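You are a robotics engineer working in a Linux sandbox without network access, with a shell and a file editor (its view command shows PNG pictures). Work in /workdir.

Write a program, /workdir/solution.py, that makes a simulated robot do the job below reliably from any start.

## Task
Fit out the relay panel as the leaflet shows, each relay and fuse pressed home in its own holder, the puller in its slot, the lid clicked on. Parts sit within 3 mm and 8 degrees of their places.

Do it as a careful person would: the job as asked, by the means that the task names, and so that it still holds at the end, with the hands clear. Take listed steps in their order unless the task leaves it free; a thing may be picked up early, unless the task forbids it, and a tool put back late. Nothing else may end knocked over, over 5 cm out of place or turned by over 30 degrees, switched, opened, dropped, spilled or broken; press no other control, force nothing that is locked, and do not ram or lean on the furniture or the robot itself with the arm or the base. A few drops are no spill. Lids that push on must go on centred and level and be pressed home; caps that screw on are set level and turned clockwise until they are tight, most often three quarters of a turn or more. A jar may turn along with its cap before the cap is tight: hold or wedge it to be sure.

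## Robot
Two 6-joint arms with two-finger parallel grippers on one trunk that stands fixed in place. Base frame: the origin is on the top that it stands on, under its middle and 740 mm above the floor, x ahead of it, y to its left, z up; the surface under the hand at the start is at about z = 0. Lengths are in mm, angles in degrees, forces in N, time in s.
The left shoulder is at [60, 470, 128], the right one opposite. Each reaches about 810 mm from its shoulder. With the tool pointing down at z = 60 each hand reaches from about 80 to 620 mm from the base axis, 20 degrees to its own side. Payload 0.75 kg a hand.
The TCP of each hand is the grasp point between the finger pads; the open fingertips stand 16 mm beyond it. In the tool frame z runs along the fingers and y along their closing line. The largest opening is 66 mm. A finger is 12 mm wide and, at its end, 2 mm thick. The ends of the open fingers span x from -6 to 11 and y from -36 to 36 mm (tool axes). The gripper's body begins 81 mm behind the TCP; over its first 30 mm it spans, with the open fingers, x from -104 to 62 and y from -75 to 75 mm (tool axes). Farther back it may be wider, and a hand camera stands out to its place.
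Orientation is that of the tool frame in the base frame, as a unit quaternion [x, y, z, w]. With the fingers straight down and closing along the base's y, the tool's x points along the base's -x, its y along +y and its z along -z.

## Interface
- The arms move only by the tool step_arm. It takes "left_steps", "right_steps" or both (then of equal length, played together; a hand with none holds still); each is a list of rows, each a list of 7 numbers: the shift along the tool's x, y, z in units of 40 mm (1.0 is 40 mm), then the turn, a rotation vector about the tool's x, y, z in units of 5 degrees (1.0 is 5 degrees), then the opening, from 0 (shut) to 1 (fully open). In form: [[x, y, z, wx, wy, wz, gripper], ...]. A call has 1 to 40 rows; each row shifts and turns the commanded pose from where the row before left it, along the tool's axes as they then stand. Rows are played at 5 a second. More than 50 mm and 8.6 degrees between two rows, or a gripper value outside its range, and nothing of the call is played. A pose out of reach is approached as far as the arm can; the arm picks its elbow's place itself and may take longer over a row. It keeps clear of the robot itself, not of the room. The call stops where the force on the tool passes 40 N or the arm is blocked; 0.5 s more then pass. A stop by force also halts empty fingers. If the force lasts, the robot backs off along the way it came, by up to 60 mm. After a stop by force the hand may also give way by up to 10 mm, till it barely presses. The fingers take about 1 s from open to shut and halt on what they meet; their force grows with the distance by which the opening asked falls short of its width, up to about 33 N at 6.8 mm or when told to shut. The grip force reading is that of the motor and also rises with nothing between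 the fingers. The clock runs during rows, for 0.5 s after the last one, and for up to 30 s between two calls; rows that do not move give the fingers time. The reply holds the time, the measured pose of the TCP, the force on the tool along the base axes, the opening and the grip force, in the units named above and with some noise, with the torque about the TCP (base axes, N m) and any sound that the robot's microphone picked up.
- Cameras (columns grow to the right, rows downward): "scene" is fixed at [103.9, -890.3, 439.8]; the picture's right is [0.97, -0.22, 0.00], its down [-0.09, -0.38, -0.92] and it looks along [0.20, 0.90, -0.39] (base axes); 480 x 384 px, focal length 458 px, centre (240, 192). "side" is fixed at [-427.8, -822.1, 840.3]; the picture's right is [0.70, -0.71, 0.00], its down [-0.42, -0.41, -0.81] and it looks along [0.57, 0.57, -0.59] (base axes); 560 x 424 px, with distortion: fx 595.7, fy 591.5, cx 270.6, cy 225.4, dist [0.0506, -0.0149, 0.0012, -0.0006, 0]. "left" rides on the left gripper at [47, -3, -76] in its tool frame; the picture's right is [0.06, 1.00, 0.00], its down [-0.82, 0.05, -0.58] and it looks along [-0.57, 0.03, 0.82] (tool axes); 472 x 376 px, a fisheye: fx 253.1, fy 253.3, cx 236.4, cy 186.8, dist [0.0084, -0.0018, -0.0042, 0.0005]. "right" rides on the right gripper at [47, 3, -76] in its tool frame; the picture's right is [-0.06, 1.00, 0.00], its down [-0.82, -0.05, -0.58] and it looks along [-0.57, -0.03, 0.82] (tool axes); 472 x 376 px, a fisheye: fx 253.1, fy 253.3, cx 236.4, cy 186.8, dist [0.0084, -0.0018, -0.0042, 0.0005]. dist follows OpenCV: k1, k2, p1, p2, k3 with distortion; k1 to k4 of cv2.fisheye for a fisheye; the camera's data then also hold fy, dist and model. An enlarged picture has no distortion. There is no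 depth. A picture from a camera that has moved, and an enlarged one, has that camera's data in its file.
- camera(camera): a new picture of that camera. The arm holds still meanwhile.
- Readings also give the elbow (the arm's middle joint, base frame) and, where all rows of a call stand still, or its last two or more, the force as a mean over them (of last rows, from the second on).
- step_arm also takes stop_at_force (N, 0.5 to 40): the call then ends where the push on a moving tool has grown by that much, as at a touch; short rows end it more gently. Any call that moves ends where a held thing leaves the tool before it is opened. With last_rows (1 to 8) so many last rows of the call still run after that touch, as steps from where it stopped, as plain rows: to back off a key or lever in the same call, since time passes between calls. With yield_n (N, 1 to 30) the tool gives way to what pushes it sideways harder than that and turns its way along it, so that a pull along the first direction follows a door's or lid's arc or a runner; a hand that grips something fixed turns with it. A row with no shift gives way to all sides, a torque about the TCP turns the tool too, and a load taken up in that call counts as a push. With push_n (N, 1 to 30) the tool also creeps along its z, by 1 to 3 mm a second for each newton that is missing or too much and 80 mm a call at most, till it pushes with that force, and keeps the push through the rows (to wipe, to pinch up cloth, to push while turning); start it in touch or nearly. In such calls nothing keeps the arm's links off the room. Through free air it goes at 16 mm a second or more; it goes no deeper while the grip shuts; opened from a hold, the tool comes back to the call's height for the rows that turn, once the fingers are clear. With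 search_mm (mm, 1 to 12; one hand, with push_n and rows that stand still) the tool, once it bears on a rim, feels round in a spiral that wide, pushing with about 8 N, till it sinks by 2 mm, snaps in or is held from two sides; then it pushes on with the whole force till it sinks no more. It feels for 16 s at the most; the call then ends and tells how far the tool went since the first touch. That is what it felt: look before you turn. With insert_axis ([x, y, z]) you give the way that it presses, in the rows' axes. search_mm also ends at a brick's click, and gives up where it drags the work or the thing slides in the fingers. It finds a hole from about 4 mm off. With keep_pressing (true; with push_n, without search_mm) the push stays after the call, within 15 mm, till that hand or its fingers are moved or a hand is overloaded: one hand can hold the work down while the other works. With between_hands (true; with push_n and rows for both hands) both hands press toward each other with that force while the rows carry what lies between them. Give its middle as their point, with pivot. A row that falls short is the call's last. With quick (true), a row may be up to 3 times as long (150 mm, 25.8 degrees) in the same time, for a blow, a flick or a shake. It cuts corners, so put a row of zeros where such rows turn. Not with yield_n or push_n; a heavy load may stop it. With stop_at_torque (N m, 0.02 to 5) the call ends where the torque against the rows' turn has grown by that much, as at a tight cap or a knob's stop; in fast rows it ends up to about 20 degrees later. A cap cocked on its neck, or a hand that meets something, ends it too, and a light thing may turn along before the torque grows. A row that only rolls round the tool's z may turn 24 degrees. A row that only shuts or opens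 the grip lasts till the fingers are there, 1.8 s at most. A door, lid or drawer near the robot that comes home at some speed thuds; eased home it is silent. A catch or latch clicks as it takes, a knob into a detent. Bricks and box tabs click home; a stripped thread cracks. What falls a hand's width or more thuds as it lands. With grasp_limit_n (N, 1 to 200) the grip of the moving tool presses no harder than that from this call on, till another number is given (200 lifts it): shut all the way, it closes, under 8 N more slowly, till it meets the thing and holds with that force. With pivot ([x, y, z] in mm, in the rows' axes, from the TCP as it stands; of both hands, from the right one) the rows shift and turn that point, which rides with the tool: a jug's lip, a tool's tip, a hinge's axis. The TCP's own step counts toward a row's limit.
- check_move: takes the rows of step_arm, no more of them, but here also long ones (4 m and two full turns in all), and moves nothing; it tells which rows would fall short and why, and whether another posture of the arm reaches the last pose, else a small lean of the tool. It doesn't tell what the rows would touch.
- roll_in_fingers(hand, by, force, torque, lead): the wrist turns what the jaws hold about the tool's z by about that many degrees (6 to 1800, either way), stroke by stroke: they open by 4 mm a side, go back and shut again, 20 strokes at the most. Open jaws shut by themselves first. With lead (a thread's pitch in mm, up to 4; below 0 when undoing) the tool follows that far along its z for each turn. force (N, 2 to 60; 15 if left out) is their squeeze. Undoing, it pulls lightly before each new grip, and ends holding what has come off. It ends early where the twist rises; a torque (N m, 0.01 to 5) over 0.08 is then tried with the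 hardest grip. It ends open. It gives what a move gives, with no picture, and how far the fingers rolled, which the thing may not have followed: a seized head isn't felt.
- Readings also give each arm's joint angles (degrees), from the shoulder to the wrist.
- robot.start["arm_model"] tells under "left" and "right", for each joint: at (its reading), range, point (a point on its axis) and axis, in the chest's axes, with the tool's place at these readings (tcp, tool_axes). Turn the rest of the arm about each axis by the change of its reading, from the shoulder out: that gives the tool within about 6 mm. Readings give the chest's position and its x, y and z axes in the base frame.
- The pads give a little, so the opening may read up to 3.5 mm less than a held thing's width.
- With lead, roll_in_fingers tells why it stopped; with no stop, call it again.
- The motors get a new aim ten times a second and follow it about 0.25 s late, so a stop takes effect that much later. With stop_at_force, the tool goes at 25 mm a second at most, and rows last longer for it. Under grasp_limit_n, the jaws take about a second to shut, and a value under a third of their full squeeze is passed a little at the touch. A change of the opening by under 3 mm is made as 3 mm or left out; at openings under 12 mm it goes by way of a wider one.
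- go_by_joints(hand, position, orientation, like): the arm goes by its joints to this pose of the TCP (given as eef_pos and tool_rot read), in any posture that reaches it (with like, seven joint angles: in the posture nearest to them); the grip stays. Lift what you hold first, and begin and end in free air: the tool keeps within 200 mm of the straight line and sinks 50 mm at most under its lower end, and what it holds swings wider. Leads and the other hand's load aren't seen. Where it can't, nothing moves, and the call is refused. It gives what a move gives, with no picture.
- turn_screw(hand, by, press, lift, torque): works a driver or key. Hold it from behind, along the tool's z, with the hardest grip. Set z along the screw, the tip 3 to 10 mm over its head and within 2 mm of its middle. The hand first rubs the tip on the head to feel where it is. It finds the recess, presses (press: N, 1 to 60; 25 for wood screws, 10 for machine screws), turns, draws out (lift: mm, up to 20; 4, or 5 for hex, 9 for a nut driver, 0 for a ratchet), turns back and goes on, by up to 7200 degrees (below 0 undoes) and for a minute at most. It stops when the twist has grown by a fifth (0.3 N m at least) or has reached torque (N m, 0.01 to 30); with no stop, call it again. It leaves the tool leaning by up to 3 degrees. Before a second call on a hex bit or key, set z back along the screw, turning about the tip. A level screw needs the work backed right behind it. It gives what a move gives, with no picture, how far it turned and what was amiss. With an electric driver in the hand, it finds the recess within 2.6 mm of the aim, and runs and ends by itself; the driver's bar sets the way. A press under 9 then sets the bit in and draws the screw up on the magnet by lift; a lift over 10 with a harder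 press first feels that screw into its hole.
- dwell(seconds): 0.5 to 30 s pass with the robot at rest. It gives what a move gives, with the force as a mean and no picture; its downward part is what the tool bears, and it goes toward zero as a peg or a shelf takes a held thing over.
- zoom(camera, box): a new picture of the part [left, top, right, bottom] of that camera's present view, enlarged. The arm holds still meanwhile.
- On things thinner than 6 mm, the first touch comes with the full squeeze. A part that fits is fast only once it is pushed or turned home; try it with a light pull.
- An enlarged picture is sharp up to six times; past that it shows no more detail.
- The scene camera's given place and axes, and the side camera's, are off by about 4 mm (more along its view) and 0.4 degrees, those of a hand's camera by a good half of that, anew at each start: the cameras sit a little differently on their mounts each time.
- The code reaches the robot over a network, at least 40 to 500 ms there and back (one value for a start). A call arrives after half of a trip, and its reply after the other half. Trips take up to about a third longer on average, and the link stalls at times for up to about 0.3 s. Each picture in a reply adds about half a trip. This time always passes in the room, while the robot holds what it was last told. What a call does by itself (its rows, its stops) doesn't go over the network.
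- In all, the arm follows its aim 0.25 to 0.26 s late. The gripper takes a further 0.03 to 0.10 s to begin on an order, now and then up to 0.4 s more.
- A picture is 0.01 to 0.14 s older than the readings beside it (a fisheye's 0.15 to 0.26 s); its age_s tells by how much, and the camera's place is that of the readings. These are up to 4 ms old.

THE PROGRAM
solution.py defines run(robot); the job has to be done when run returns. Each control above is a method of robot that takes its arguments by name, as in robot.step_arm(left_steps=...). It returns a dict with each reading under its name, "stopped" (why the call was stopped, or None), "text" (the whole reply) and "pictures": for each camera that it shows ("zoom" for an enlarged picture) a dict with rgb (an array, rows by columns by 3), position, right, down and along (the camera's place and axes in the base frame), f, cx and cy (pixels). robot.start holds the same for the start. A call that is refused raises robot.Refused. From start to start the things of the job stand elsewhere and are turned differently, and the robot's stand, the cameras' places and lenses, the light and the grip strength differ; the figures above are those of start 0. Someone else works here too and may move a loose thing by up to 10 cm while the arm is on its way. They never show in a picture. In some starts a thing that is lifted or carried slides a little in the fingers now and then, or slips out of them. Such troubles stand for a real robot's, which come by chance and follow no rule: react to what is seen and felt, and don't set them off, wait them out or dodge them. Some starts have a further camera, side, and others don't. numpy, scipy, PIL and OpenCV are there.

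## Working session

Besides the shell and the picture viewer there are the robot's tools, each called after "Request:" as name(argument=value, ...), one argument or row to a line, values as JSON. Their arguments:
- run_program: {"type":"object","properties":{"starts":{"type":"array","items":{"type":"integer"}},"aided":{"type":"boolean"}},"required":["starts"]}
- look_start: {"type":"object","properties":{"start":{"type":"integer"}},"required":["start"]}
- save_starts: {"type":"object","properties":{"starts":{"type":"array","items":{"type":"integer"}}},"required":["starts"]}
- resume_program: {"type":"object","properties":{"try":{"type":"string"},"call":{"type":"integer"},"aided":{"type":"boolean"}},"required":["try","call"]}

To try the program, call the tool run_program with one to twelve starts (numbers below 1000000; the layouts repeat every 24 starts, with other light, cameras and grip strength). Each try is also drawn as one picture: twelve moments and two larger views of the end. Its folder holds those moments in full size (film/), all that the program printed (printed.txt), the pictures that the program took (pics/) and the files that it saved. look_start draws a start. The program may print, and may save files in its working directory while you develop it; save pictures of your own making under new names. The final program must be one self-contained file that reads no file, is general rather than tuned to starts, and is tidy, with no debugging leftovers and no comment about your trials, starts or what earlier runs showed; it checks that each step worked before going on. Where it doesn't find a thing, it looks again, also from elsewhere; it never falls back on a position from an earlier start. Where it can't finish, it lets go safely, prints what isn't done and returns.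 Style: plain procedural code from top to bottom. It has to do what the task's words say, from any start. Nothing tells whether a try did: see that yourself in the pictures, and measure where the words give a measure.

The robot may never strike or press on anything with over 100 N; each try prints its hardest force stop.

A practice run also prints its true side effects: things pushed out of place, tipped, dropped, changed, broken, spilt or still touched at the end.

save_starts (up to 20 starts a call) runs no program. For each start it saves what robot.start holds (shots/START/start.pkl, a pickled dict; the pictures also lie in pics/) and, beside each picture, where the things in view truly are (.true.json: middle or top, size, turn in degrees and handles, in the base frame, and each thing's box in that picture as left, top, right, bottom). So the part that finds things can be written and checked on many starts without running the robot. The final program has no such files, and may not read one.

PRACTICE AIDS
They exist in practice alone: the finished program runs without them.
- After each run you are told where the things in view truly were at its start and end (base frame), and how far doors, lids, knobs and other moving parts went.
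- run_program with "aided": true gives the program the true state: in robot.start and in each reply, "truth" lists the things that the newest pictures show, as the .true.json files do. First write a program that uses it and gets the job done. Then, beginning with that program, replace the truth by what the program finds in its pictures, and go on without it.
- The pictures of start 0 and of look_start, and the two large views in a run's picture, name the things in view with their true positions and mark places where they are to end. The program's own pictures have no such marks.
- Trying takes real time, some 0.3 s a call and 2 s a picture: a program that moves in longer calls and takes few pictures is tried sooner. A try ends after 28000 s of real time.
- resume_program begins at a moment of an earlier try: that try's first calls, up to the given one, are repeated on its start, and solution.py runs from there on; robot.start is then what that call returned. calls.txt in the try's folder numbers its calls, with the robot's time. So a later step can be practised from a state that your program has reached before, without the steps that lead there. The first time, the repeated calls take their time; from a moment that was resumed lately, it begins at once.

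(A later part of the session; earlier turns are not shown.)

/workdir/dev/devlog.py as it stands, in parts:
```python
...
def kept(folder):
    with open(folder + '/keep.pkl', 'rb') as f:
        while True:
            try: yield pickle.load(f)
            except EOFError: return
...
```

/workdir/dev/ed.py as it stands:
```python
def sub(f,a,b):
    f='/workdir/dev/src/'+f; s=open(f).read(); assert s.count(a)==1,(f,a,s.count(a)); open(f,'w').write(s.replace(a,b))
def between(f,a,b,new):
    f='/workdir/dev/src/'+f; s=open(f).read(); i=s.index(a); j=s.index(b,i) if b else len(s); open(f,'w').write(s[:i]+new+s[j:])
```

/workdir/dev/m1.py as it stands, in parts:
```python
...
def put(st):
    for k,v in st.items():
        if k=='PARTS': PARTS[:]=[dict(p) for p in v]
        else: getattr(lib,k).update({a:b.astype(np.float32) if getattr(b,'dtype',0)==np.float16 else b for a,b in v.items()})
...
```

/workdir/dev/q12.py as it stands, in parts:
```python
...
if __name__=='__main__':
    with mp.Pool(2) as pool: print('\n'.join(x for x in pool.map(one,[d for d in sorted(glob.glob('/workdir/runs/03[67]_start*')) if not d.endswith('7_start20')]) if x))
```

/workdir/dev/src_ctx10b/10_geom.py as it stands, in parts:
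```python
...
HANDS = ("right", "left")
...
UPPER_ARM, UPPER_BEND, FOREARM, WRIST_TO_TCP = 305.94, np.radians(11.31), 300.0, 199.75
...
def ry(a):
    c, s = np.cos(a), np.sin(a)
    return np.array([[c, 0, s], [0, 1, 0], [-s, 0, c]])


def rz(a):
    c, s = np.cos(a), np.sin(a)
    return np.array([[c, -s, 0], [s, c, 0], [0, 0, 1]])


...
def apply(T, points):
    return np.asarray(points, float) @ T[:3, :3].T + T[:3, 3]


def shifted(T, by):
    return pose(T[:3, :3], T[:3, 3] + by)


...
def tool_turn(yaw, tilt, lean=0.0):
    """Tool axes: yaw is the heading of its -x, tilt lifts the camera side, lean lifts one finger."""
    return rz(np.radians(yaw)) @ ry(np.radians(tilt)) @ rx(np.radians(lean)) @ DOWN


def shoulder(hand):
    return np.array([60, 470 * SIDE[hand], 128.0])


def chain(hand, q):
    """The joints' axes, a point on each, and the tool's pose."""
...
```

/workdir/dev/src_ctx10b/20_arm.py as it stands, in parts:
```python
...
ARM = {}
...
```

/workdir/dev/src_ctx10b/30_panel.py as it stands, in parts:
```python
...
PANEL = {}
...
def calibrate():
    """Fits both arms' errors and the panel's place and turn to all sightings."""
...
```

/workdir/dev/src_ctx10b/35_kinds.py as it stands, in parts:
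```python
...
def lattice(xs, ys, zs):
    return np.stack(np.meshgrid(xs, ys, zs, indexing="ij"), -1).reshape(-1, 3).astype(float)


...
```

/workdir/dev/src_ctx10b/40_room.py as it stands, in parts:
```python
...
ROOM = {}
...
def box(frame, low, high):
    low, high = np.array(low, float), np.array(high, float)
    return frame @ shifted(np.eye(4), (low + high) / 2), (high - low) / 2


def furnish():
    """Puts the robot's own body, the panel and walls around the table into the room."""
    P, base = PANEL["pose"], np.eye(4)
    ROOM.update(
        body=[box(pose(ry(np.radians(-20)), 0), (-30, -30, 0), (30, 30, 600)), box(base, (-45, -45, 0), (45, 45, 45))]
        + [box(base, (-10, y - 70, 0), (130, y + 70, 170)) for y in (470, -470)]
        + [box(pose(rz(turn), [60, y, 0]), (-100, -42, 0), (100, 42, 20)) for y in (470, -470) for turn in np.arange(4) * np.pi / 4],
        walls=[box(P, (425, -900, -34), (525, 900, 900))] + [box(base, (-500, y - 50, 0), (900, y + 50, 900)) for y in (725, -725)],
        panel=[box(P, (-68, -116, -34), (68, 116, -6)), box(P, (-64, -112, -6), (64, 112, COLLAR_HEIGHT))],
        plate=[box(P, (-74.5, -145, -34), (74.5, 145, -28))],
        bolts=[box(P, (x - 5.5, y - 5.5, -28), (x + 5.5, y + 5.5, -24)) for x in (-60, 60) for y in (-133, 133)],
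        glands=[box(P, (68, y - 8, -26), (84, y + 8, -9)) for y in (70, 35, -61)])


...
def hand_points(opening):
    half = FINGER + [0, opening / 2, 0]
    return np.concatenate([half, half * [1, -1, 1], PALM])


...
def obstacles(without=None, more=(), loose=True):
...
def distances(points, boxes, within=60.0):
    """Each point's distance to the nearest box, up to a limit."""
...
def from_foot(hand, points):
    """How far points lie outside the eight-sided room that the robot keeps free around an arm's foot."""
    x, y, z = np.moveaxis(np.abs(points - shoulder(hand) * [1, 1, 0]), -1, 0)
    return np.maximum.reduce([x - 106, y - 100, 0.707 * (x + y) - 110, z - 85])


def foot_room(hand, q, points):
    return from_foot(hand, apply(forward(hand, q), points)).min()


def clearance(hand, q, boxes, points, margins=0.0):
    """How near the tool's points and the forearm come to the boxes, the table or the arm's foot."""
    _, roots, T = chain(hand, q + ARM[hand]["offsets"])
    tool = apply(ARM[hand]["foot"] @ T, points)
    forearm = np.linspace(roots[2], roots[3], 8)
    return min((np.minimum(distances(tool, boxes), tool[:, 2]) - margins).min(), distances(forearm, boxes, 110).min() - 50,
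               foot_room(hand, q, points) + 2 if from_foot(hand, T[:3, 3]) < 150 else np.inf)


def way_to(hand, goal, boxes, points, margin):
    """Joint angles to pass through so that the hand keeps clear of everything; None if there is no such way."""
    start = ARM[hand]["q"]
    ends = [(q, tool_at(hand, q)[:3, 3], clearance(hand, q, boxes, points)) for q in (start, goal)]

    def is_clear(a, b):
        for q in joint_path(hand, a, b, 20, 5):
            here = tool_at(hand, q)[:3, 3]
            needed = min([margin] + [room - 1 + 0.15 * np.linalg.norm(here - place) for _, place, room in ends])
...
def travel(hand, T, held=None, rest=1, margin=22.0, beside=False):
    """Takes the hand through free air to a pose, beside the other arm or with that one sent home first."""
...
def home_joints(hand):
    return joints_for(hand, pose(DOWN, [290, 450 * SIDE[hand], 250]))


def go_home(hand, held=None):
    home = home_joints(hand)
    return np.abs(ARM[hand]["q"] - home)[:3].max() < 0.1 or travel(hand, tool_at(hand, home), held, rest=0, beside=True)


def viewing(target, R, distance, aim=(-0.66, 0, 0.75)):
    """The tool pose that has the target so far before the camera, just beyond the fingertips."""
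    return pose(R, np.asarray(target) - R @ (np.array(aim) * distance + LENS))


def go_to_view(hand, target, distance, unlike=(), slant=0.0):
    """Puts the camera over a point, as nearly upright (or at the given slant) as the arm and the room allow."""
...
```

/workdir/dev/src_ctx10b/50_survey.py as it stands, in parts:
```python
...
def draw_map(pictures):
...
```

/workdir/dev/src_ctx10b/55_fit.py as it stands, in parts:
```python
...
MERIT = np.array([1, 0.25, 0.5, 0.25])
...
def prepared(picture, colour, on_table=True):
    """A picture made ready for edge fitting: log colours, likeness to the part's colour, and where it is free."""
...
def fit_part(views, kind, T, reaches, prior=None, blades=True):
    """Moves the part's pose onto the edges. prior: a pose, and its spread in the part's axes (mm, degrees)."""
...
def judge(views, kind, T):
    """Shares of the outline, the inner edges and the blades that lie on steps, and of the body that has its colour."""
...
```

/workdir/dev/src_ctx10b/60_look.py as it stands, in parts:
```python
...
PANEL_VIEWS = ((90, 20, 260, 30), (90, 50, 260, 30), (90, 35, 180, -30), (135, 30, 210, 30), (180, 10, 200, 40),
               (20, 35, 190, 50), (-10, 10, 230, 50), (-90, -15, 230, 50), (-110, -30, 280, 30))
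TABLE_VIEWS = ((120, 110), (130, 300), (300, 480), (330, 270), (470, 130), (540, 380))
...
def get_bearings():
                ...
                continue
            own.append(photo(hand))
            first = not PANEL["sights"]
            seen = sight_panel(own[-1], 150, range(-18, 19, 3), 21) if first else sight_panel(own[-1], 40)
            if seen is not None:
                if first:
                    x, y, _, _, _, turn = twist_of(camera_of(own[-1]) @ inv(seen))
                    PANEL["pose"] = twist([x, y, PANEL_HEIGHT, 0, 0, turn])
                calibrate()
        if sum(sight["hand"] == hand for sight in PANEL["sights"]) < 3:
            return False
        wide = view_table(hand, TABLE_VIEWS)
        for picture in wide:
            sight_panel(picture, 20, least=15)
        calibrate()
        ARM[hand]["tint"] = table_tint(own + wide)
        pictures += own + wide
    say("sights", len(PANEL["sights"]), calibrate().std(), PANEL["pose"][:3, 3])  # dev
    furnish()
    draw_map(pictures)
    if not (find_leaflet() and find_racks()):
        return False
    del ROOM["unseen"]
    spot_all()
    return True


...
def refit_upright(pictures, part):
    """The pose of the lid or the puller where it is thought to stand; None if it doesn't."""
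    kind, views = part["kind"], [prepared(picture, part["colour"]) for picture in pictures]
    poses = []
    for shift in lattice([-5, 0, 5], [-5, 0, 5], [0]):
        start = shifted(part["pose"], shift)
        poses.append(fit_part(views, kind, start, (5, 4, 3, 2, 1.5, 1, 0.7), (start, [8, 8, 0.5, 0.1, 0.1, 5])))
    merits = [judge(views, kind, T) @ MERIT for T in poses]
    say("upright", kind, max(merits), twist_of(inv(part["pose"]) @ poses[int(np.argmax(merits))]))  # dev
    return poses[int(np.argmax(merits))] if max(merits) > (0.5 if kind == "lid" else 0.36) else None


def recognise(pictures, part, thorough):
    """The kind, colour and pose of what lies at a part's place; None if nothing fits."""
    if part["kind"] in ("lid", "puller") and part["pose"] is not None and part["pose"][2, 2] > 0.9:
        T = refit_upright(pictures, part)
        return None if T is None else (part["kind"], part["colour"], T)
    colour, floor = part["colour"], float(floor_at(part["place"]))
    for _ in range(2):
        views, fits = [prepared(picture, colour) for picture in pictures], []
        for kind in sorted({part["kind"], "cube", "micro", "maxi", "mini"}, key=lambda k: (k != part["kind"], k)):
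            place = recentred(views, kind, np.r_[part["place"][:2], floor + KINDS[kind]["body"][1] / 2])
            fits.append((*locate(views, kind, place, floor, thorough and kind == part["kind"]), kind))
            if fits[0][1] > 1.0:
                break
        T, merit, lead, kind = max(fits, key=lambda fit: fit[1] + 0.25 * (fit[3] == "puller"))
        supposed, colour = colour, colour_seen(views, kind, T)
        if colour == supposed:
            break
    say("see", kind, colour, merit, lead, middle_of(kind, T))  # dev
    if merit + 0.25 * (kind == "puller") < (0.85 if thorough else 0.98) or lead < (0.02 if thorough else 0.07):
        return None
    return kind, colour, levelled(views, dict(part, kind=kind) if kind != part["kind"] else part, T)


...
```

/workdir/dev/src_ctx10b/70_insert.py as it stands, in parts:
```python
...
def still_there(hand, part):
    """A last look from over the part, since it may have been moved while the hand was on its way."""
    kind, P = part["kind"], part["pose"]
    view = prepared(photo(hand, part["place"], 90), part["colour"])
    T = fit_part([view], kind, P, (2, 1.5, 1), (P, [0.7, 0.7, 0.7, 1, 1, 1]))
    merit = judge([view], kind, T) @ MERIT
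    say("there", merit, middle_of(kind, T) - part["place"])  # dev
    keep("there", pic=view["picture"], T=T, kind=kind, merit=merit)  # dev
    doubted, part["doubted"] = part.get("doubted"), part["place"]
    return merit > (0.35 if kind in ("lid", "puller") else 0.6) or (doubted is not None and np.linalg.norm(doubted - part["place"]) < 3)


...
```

```bash
cd /workdir/dev; cat dv.py; python3 - <<'E'
from ed import *
sub('40_room.py','''        walls=[box(P, (425, -900, -34), (525, 900, 900))] + [box(base, (-500, y - 50, 0), (900, y + 50, 900)) for y in (725, -725)],''',
'''        walls=[box(P, (425, -900, -34), (525, 900, 900)), box(P, (-900, 678, -34), (525, 778, 900))],''')
sub('40_room.py','the panel and walls around the table into the room','the panel and the walls behind and left of the table into the room')
between('40_room.py','def clearance(','def way_to','''def clearance(hand, q, boxes, points, margins=0.0):
    """How near the tool's points and the arm come to the boxes, the table or the arm's foot."""
    axes, roots, T = chain(hand, q + ARM[hand]["offsets"])
    tool, upper = apply(ARM[hand]["foot"] @ T, points), roots[2] - roots[1]
    bend = roots[1] + np.cos(UPPER_BEND) * (np.cos(UPPER_BEND) * upper - np.sin(UPPER_BEND) * np.cross(axes[1], upper))
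    arm = distances(np.r_[[bend], np.linspace(roots[2], roots[3], 8)], boxes, 110) - np.r_[42, [50] * 8]
    return min((np.minimum(distances(tool, boxes), tool[:, 2]) - margins).min(), arm.min(),
               foot_room(hand, q, points) + 2 if from_foot(hand, T[:3, 3]) < 150 else np.inf)


''')
sub('60_look.py','''        calibrate()
        ARM[hand]["tint"]''','''        calibrate()
        furnish()
        ARM[hand]["tint"]''')
sub('60_look.py','''# dev
    furnish()
    draw_map(pictures)''','''# dev
    draw_map(pictures)''')
sub('60_look.py','''    if merit + 0.25 * (kind == "puller") < (0.85 if thorough else 0.98) or lead < (0.02 if thorough else 0.07):
''','''    doubt = 0.12 * (supposed == "white")
    if merit + 0.25 * (kind == "puller") - doubt < (0.85 if thorough else 0.98) or lead - doubt / 2 < (0.02 if thorough else 0.07):
''')
E
python3 build.py devlog.py
cat > q17.py <<'E'
from m1 import *
# corner check + puller merits right/wrong
st=next(k for k in kept('033_start7') if k['name']=='map')['st']; put(st); furnish()
q=np.radians([50,-30,120,10,80,0.]); h='left'
axes,roots,T=chain(h,q); upper=roots[2]-roots[1]
print(roots[1] + np.cos(UPPER_BEND) * (np.cos(UPPER_BEND) * upper - np.sin(UPPER_BEND) * np.cross(axes[1], upper)), shoulder(h)+(rz(-q[0])@ry(q[1]))[:,2]*300)
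lib.say=lambda *a:None
for d in sorted(glob.glob('/workdir/runs/03[67]_start*')):
    r=d.split('/')[-1]; st=None
    for k in kept(r):
        if 'st' in k: st=k['st']
        if k['name']=='look' and k['part']['kind']=='puller' and k['part']['pose'] is not None and k['part']['pose'][2,2]>.9:
            put(st); pics=[dict(p,rgb=cv2.imdecode(p['jpg'],1)) for p in k['pics']]
            out=[]
            for off in ((0,0),(0,22),(18,0),(-20,-15),(0,-22)):
                part=dict(k['part']); P0=shifted(part['pose'],[*off,0]); views=[prepared(p,'white') for p in pics]; ms=[]
                for shift in lattice([-5,0,5],[-5,0,5],[0]):
                    s=shifted(P0,shift); T=fit_part(views,'puller',s,(5,4,3,2,1.5,1,.7),(s,[8,8,.5,.1,.1,5])); ms.append(judge(views,'puller',T)@MERIT)
                out.append(round(max(ms),2))
            print(r,len(pics),bool(k['found']),out)
E
python3 q17.py
```

```text
import sys,pickle,glob; sys.path.insert(0,'/workdir'); sys.path.insert(0,'/workdir/dev')
import lib
from lib import *
from mont import montage
np.set_printoptions(precision=2,suppress=True,linewidth=200)
def load(run): return pickle.load(open(glob.glob(f'/workdir/runs/{run}*/log.pkl')[0],'rb'))
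def restore(st):
    for k,v in st.items():
        g=getattr(lib,k); g.clear(); (g.update if isinstance(v,dict) else g.extend)(v)
def bgr(p,g=1): return np.ascontiguousarray((255*(p['rgb'][...,::-1]/255.)**g).astype(np.uint8))
def line(im,p,C,X,col,s=1):
    uv=(project(p,apply(inv(C),X))+.5)*s-.5
    cv2.polylines(im,[np.round(uv*16).astype(np.int32)],False,col,1,cv2.LINE_AA,4)
def setup(run):
    D=load(run); restore(pickle.load(open('/workdir/dev/st.pkl','rb'))[int(run[9:])] if run.startswith('012') else [k for k in D['keep'] if k['name']=='state'][-1]['st'])
    for k in D['keep']:
        if 'pic' in k: k['pic'].setdefault('opening',66.)
    for h in HANDS:
        if 'tint' not in ARM[h]: ARM[h]['tint']=table_tint([k['pic'] for k in D['keep'] if k['name'] in('cal','survey') and k['pic']['hand']==h])
    return D
def mapim(M,s=1): 
    im=np.uint8(np.clip(M[::-1,::-1,::-1]*190,0,255)); return np.ascontiguousarray(im if s==1 else cv2.resize(im,None,fx=s,fy=s,interpolation=cv2.INTER_CUBIC))

KIND={h[0]:h[1] for h in HOLDERS}
def colour(n): return 'white' if 'puller' in n else n.split()[-2]
def overlay(view,kind,T,span=60,size=200,g=.8):
    p=view['picture']; C=view['camera']; c=middle_of(kind,T); x=apply(inv(C),c); uv=project(p,x); k=size/(p['f']*span/np.linalg.norm(x))
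    M=np.array([[k,0,size/2-k*uv[0]],[0,k,size/2-k*uv[1]]]); im=cv2.warpAffine(bgr(p,g),M,(size,size),flags=cv2.INTER_AREA if k<1 else cv2.INTER_CUBIC)
    m,a,l,o,rim,bl=seen_edges(kind,apply(inv(T),C[:3,3]))
    for mi,ai,li,r,b in zip(m,a,l,rim,bl):
        e=project(p,apply(inv(C)@T,[mi-ai*li*.3,mi+ai*li*.3]))@M[:,:2].T+M[:,2]
        cv2.line(im,*[tuple(int(v) for v in np.round(q*16)) for q in e],(0,255,0) if r else (255,0,255) if b else (255,255,0),1,cv2.LINE_AA,4)
    return im
def kept(run):
    with open(f'/workdir/runs/{run}/keep.pkl','rb') as f:
        while True:
            try: k=pickle.load(f)
            except EOFError: return
            yield k
def rgb(p):
    if 'rgb' not in p: p['rgb']=cv2.imdecode(p['jpg'],1)
    return p
def state_at(run,n):
    """restores the last mark before call n and replays looks"""
    K=[k for k in kept(run) if k['n']<=n]; m=[k for k in K if k['name'] in('mark','map')][-1]
    draw_panel(); st=m['st']
    for k,v in st.items():
        if k=='PARTS': PARTS[:]=v
        else: getattr(lib,k).update({a:b.astype(np.float32) if getattr(b,'dtype',0)==np.float16 else b for a,b in v.items()})
    L=pickle.load(open(f'/workdir/runs/{run}/log.pkl','rb'))['log']; LINK.update(heard=[])
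    r=[e['r'] for e in L if e['n']<=n and 'left_eef_pos' in e['r']][-1]; note(r)
    return K,L
import json
def truth(s):
    T={}
    for f in glob.glob(f'/workdir/shots/{s}/pics/*.true.json'):
        J=json.load(open(f)); J=J if isinstance(J,list) else J.get('things',J)
        for t in J:
            m=t.get('centre')
            if m is not None: T[(t['name'],tuple(np.round(m)))]=np.array(m)
    return [(n,m) for (n,_),m in T.items()]
[-36.42 584.91 387.81] [-36.42 584.91 387.81]
036_start12 2 True [np.float64(0.67), np.float64(0.27), np.float64(0.28), np.float64(0.2), np.float64(0.27)]
036_start13 2 True [np.float64(0.68), np.float64(0.29), np.float64(0.31), np.float64(0.35), np.float64(0.25)]
036_start14 2 True [np.float64(0.59), np.float64(0.26), np.float64(0.29), np.float64(0.3), np.float64(0.41)]
036_start15 3 False [np.float64(0.26), np.float64(0.35), np.float64(0.15), np.float64(0.22), np.float64(0.11)]
036_start16 2 True [np.float64(0.77), np.float64(0.57), np.float64(0.35), np.float64(0.31), np.float64(0.26)]
036_start17 2 True [np.float64(0.63), np.float64(0.43), np.float64(0.29), np.float64(0.21), np.float64(0.28)]
036_start25 2 True [np.float64(0.62), np.float64(0.28), np.float64(0.29), np.float64(0.29), np.float64(0.28)]
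036_start27 2 True [np.float64(0.64), np.float64(0.29), np.float64(0.3), np.float64(0.24), np.float64(0.37)]
036_start30 2 True [np.float64(0.63), np.float64(0.3), np.float64(0.28), np.float64(0.2), np.float64(0.48)]
036_start32 2 True [np.float64(0.63), np.float64(0.34), np.float64(0.33), np.float64(0.25), np.float64(0.36)]
036_start33 2 True [np.float64(0.74), np.float64(0.34), np.float64(0.37), np.float64(0.31), np.float64(0.3)]
036_start35 2 True [np.float64(0.64), np.float64(0.22), np.float64(0.25), np.float64(0.25), np.float64(0.38)]
037_start18 2 True [np.float64(0.58), np.float64(0.24), np.float64(0.32), np.float64(0.27), np.float64(0.37)]
037_start19 2 True [np.float64(0.62), np.float64(0.43), np.float64(0.31), np.float64(0.23), np.float64(0.22)]
037_start21 2 True [np.float64(0.65), np.float64(0.29), np.float64(0.35), np.float64(0.24), np.float64(0.26)]
037_start22 2 True [np.float64(0.71), np.float64(0.22), np.float64(0.34), np.float64(0.22), np.float64(0.5)]
037_start23 2 True [np.float64(0.6), np.float64(0.26), np.float64(0.3), np.float64(0.27), np.float64(0.39)]
037_start28 2 True [np.float64(0.62), np.float64(0.21), np.float64(0.26), np.float64(0.26), np.float64(0.36)]
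037_start34 2 True [np.float64(0.59), np.float64(0.29), np.float64(0.32), np.float64(0.3), np.float64(0.47)]
037_start39 2 True [np.float64(0.59), np.float64(0.2), np.float64(0.26), np.float64(0.48), np.float64(0.27)]
037_start41 2 True [np.float64(0.68), np.float64(0.47), np.float64(0.29), np.float64(0.24), np.float64(0.3)]
037_start56 2 True [np.float64(0.6), np.float64(0.32), np.float64(0.31), np.float64(0.34), np.float64(0.3)]
037_start57 2 True [np.float64(0.66), np.float64(0.39), np.float64(0.32), np.float64(0.39), np.float64(0.36)]
```

```bash
cd /workdir/dev; cat > q18.py <<'E'
from m1 import *
lib.say=lambda *a:None
res={}
for d in sorted(glob.glob('/workdir/runs/03[678]_start*')):
    r=d.split('/')[-1]; st=None; last=None
    for k in kept(r):
        if 'st' in k: st=k['st']
        if k['name']=='look' and k['found']: last=k['found']
        if k['name']=='there' and last and last[1]=='white':
            put(st); p=dict(k['pic'],rgb=cv2.imdecode(k['pic']['jpg'],1)); view=prepared(p,'white'); out=[]; kind=k['kind']
            for off in ((0,0),(0,25),(22,0),(-20,-15),(0,-25)):
                P=shifted(k['T'],[*off,0]); T=fit_part([view],kind,P,(2,1.5,1),(P,[.7,.7,.7,1,1,1])); out.append(float(round(judge([view],kind,T)@MERIT,2)))
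            res.setdefault(kind,[]).append(out)
for k,v in res.items():
    v=np.array(v); print(k,'true',np.sort(v[:,0]),'\n wrong',np.sort(v[:,1:].ravel())[-12:])
E
python3 q18.py; grep -n -A12 "===== 18" ../runs/036_start15/trace.txt | cut -c1-200 | head -40
```

```text
mini true [0.   0.   0.   0.   0.   0.   0.69 0.72 0.72 0.79 0.81 0.85 0.85 0.87 0.88 0.89 0.9  0.91 0.92 0.92 0.93 0.93 0.94 0.95 0.97 0.97 0.98 0.98 0.98 1.01 1.01 1.01 1.01 1.02 1.02 1.02 1.02 1.03 1.03
 1.04 1.04 1.05 1.05 1.05 1.06 1.06 1.06 1.07 1.07 1.07 1.09 1.11 1.12 1.13 1.14 1.14 1.15 1.17 1.19 1.2 ] 
 wrong [0.38 0.4  0.4  0.41 0.41 0.41 0.41 0.41 0.42 0.42 0.42 0.44]
puller true [0.68 0.71 0.72 0.74 0.74 0.74 0.75 0.75 0.75 0.76 0.77 0.79 0.8  0.8  0.81 0.81 0.82 0.83 0.84 0.85 0.85 0.86] 
 wrong [0.19 0.19 0.2  0.23 0.26 0.28 0.3  0.31 0.32 0.33 0.33 0.39]
319:1669/2555 ===== 18 fuse puller
320-1674/2566 upright puller 0.22 [ 1.9  6.6  0.1 -0.   0.  -8.4]
321-1676/2570 upright puller 0.18 [ 1.9  6.6  0.   0.   0.  -8.7]
322-1676/2570 SURVEY
323-1715/2643 see mini white 0.52 0.05 [ 294.1 -175.7   -4. ]
324-1717/2647 see puller white 0.45 0.01 [ 277.7 -180.3    4.8]
325-1722/2663 see puller white 0.30 0.00 [203.7 131.2   3.9]
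326-1724/2667 see puller white 0.30 0.01 [207.7 141.3  -0.8]
327-1728/2676 see puller white 0.27 0.00 [378.2  29.7  -2.2]
328-1730/2680 see puller white 0.31 0.04 [376.4  29.   -0. ]
329-1730/2680 SURVEY
330-1769/2759 see puller white 0.23 0.00 [ 224.7 -170.4   -0.5]
331-1771/2763 see puller white 0.32 0.02 [ 236.8 -179.2   -2.2]
--
336:1785/2803 ===== 18 fuse puller
337-1790/2818 see puller white 0.16 0.00 [172.4 295.9  21.7]
338-1792/2823 see puller white 0.27 0.02 [177.8 287.4  16.6]
339-1797/2841 see puller white 0.31 0.00 [ 177.1 -464.6   -2.3]
340-1799/2845 see puller white 0.41 0.04 [ 176.6 -483.4   12.8]
341-1804/2861 see puller white 0.25 0.05 [266.4 256.6   3.8]
342-1806/2865 see puller white 0.26 0.00 [262.8 240.1  11.2]
343-1806/2865 SURVEY
344-1845/2944 see puller white 0.21 0.03 [377.8 -11.3   5.3]
345-1847/2947 see puller white 0.31 0.01 [376.7 -14.6   8.4]
346-1852/2963 see puller white 0.17 0.03 [389.4  86.1   2.1]
347-1854/2967 see puller white 0.33 0.01 [377.2  79.9   3.5]
348-1859/2983 see puller white 0.33 0.02 [379.3 -61.8  -1.8]
--
357:1914/3114 ===== 18 fuse puller
358-1919/3127 see puller white 0.33 0.03 [ 272.7 -176.9   -4. ]
359-1921/3131 see puller white 0.38 0.00 [ 253.  -180.4    4.3]
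360-1925/3140 see puller white 0.46 0.01 [ 174.6 -457.9    6.7]
361-1927/3144 see puller white 0.44 0.01 [ 175.9 -468.4    8.1]
362-1932/3158 see puller white 0.46 0.03 [359.6 121.1  -7.4]
363-1934/3162 see puller white 0.49 0.04 [344.3 125.    3.1]
364-1934/3162 SURVEY
365-1972/3236 see puller white 0.27 0.02 [ 84.6 123.9  -6.5]
366-1974/3241 see puller white 0.30 0.05 [109.9 117.7  12.8]
367-1978/3252 see puller white 0.28 0.00 [ 80.9 359.6   6.6]
368-1980/3256 see puller white 0.34 0.01 [ 54.8 370.2   6. ]
```

```bash
cd /workdir/dev; python3 - <<'E'
from ed import *
sub('60_look.py','if max(merits) > (0.5 if kind == "lid" else 0.36) else None','if max(merits) > 0.5 else None')
sub('70_insert.py','merit > (0.35 if kind in ("lid", "puller") else 0.6)','merit > (0.35 if kind == "lid" else 0.6)')
E
python3 build.py devlog.py; ls /tmp/map*.pkl; cat > q19.py <<'E'
from m1 import *
# views for layout 7 with the near wall
st=next(k for k in kept('033_start7') if k['name']=='map')['st']; put(st); furnish(); ROOM['unseen']=[box(np.eye(4), (-100, -700, 0), (800, 700, 62))]
lib.say=lambda *a:None
def fake_follow(h,path,*a,**k): ARM[h]['q']=path[-1]; return True
lib.follow=fake_follow
for h in HANDS: ARM[h]['q']=home_joints(h); ARM[h]['known']=True; ARM[h]['width']=66
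h='left'
print('home',clearance(h,home_joints(h),obstacles(),hand_points(66)))
for yaw,tilt,distance,aside in PANEL_VIEWS:
    T=viewing(apply(PANEL['pose'],[0,aside,0]),tool_turn(yaw,tilt),distance,(-.57,0,.82)); print(travel(h,T,margin=15),end=' ')
for x,y in ((300,40),(190,20))+TABLE_VIEWS: print((x,y),go_to_view(h,np.array([x,y,0.]),320),clearance(h,ARM[h]['q'],obstacles(),hand_points(66)))
print(go_home(h))
del ROOM['unseen']
for x,y in ((100,300),(150,350),(200,400),(200,500),(300,520),(50,320),(400,520)): print((x,y),go_to_view(h,np.array([x,y,0.]),205),go_home(h))
E
python3 q19.py; time python3 fk.py 0
```

```text
/tmp/map0.pkl
/tmp/map1.pkl
/tmp/map2.pkl
/tmp/map3.pkl
/tmp/map4.pkl
/tmp/map5.pkl
/tmp/map6.pkl
/tmp/map7.pkl
/tmp/map8.pkl
/tmp/map9.pkl
home 60.0
False True True True False True True True True (300, 40) [-0.01  0.01  1.  ] 60.0
(190, 20) [0.26 0.18 0.95] 60.0
(120, 110) [0.44 0.11 0.89] 32.83622088567165
(130, 300) [ 0.31 -0.08  0.95] 52.4540801989952
(300, 480) [-0.   -0.01  1.  ] 37.01435333978111
(330, 270) [-0.01 -0.01  1.  ] 60.0
(470, 130) [-0.01 -0.    1.  ] 60.0
(540, 380) [-0.01 -0.01  1.  ] 60.0
True
(100, 300) [0.01 0.   1.  ] True
(150, 350) [ 0.22 -0.08  0.97] True
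(200, 400) [ 0.01 -0.    1.  ] True
(200, 500) [ 0.18 -0.15  0.97] True
(300, 520) [ 0.01 -0.01  1.  ] True
(50, 320) [ 0.07 -0.25  0.97] True
(400, 520) [ 0.01 -0.01  1.  ] True
The panel is fitted out and closed.
calls 1540 clock 2165 real 85 cpu 84
real	1m25.613s
user	1m23.898s
sys	0m0.719s
```

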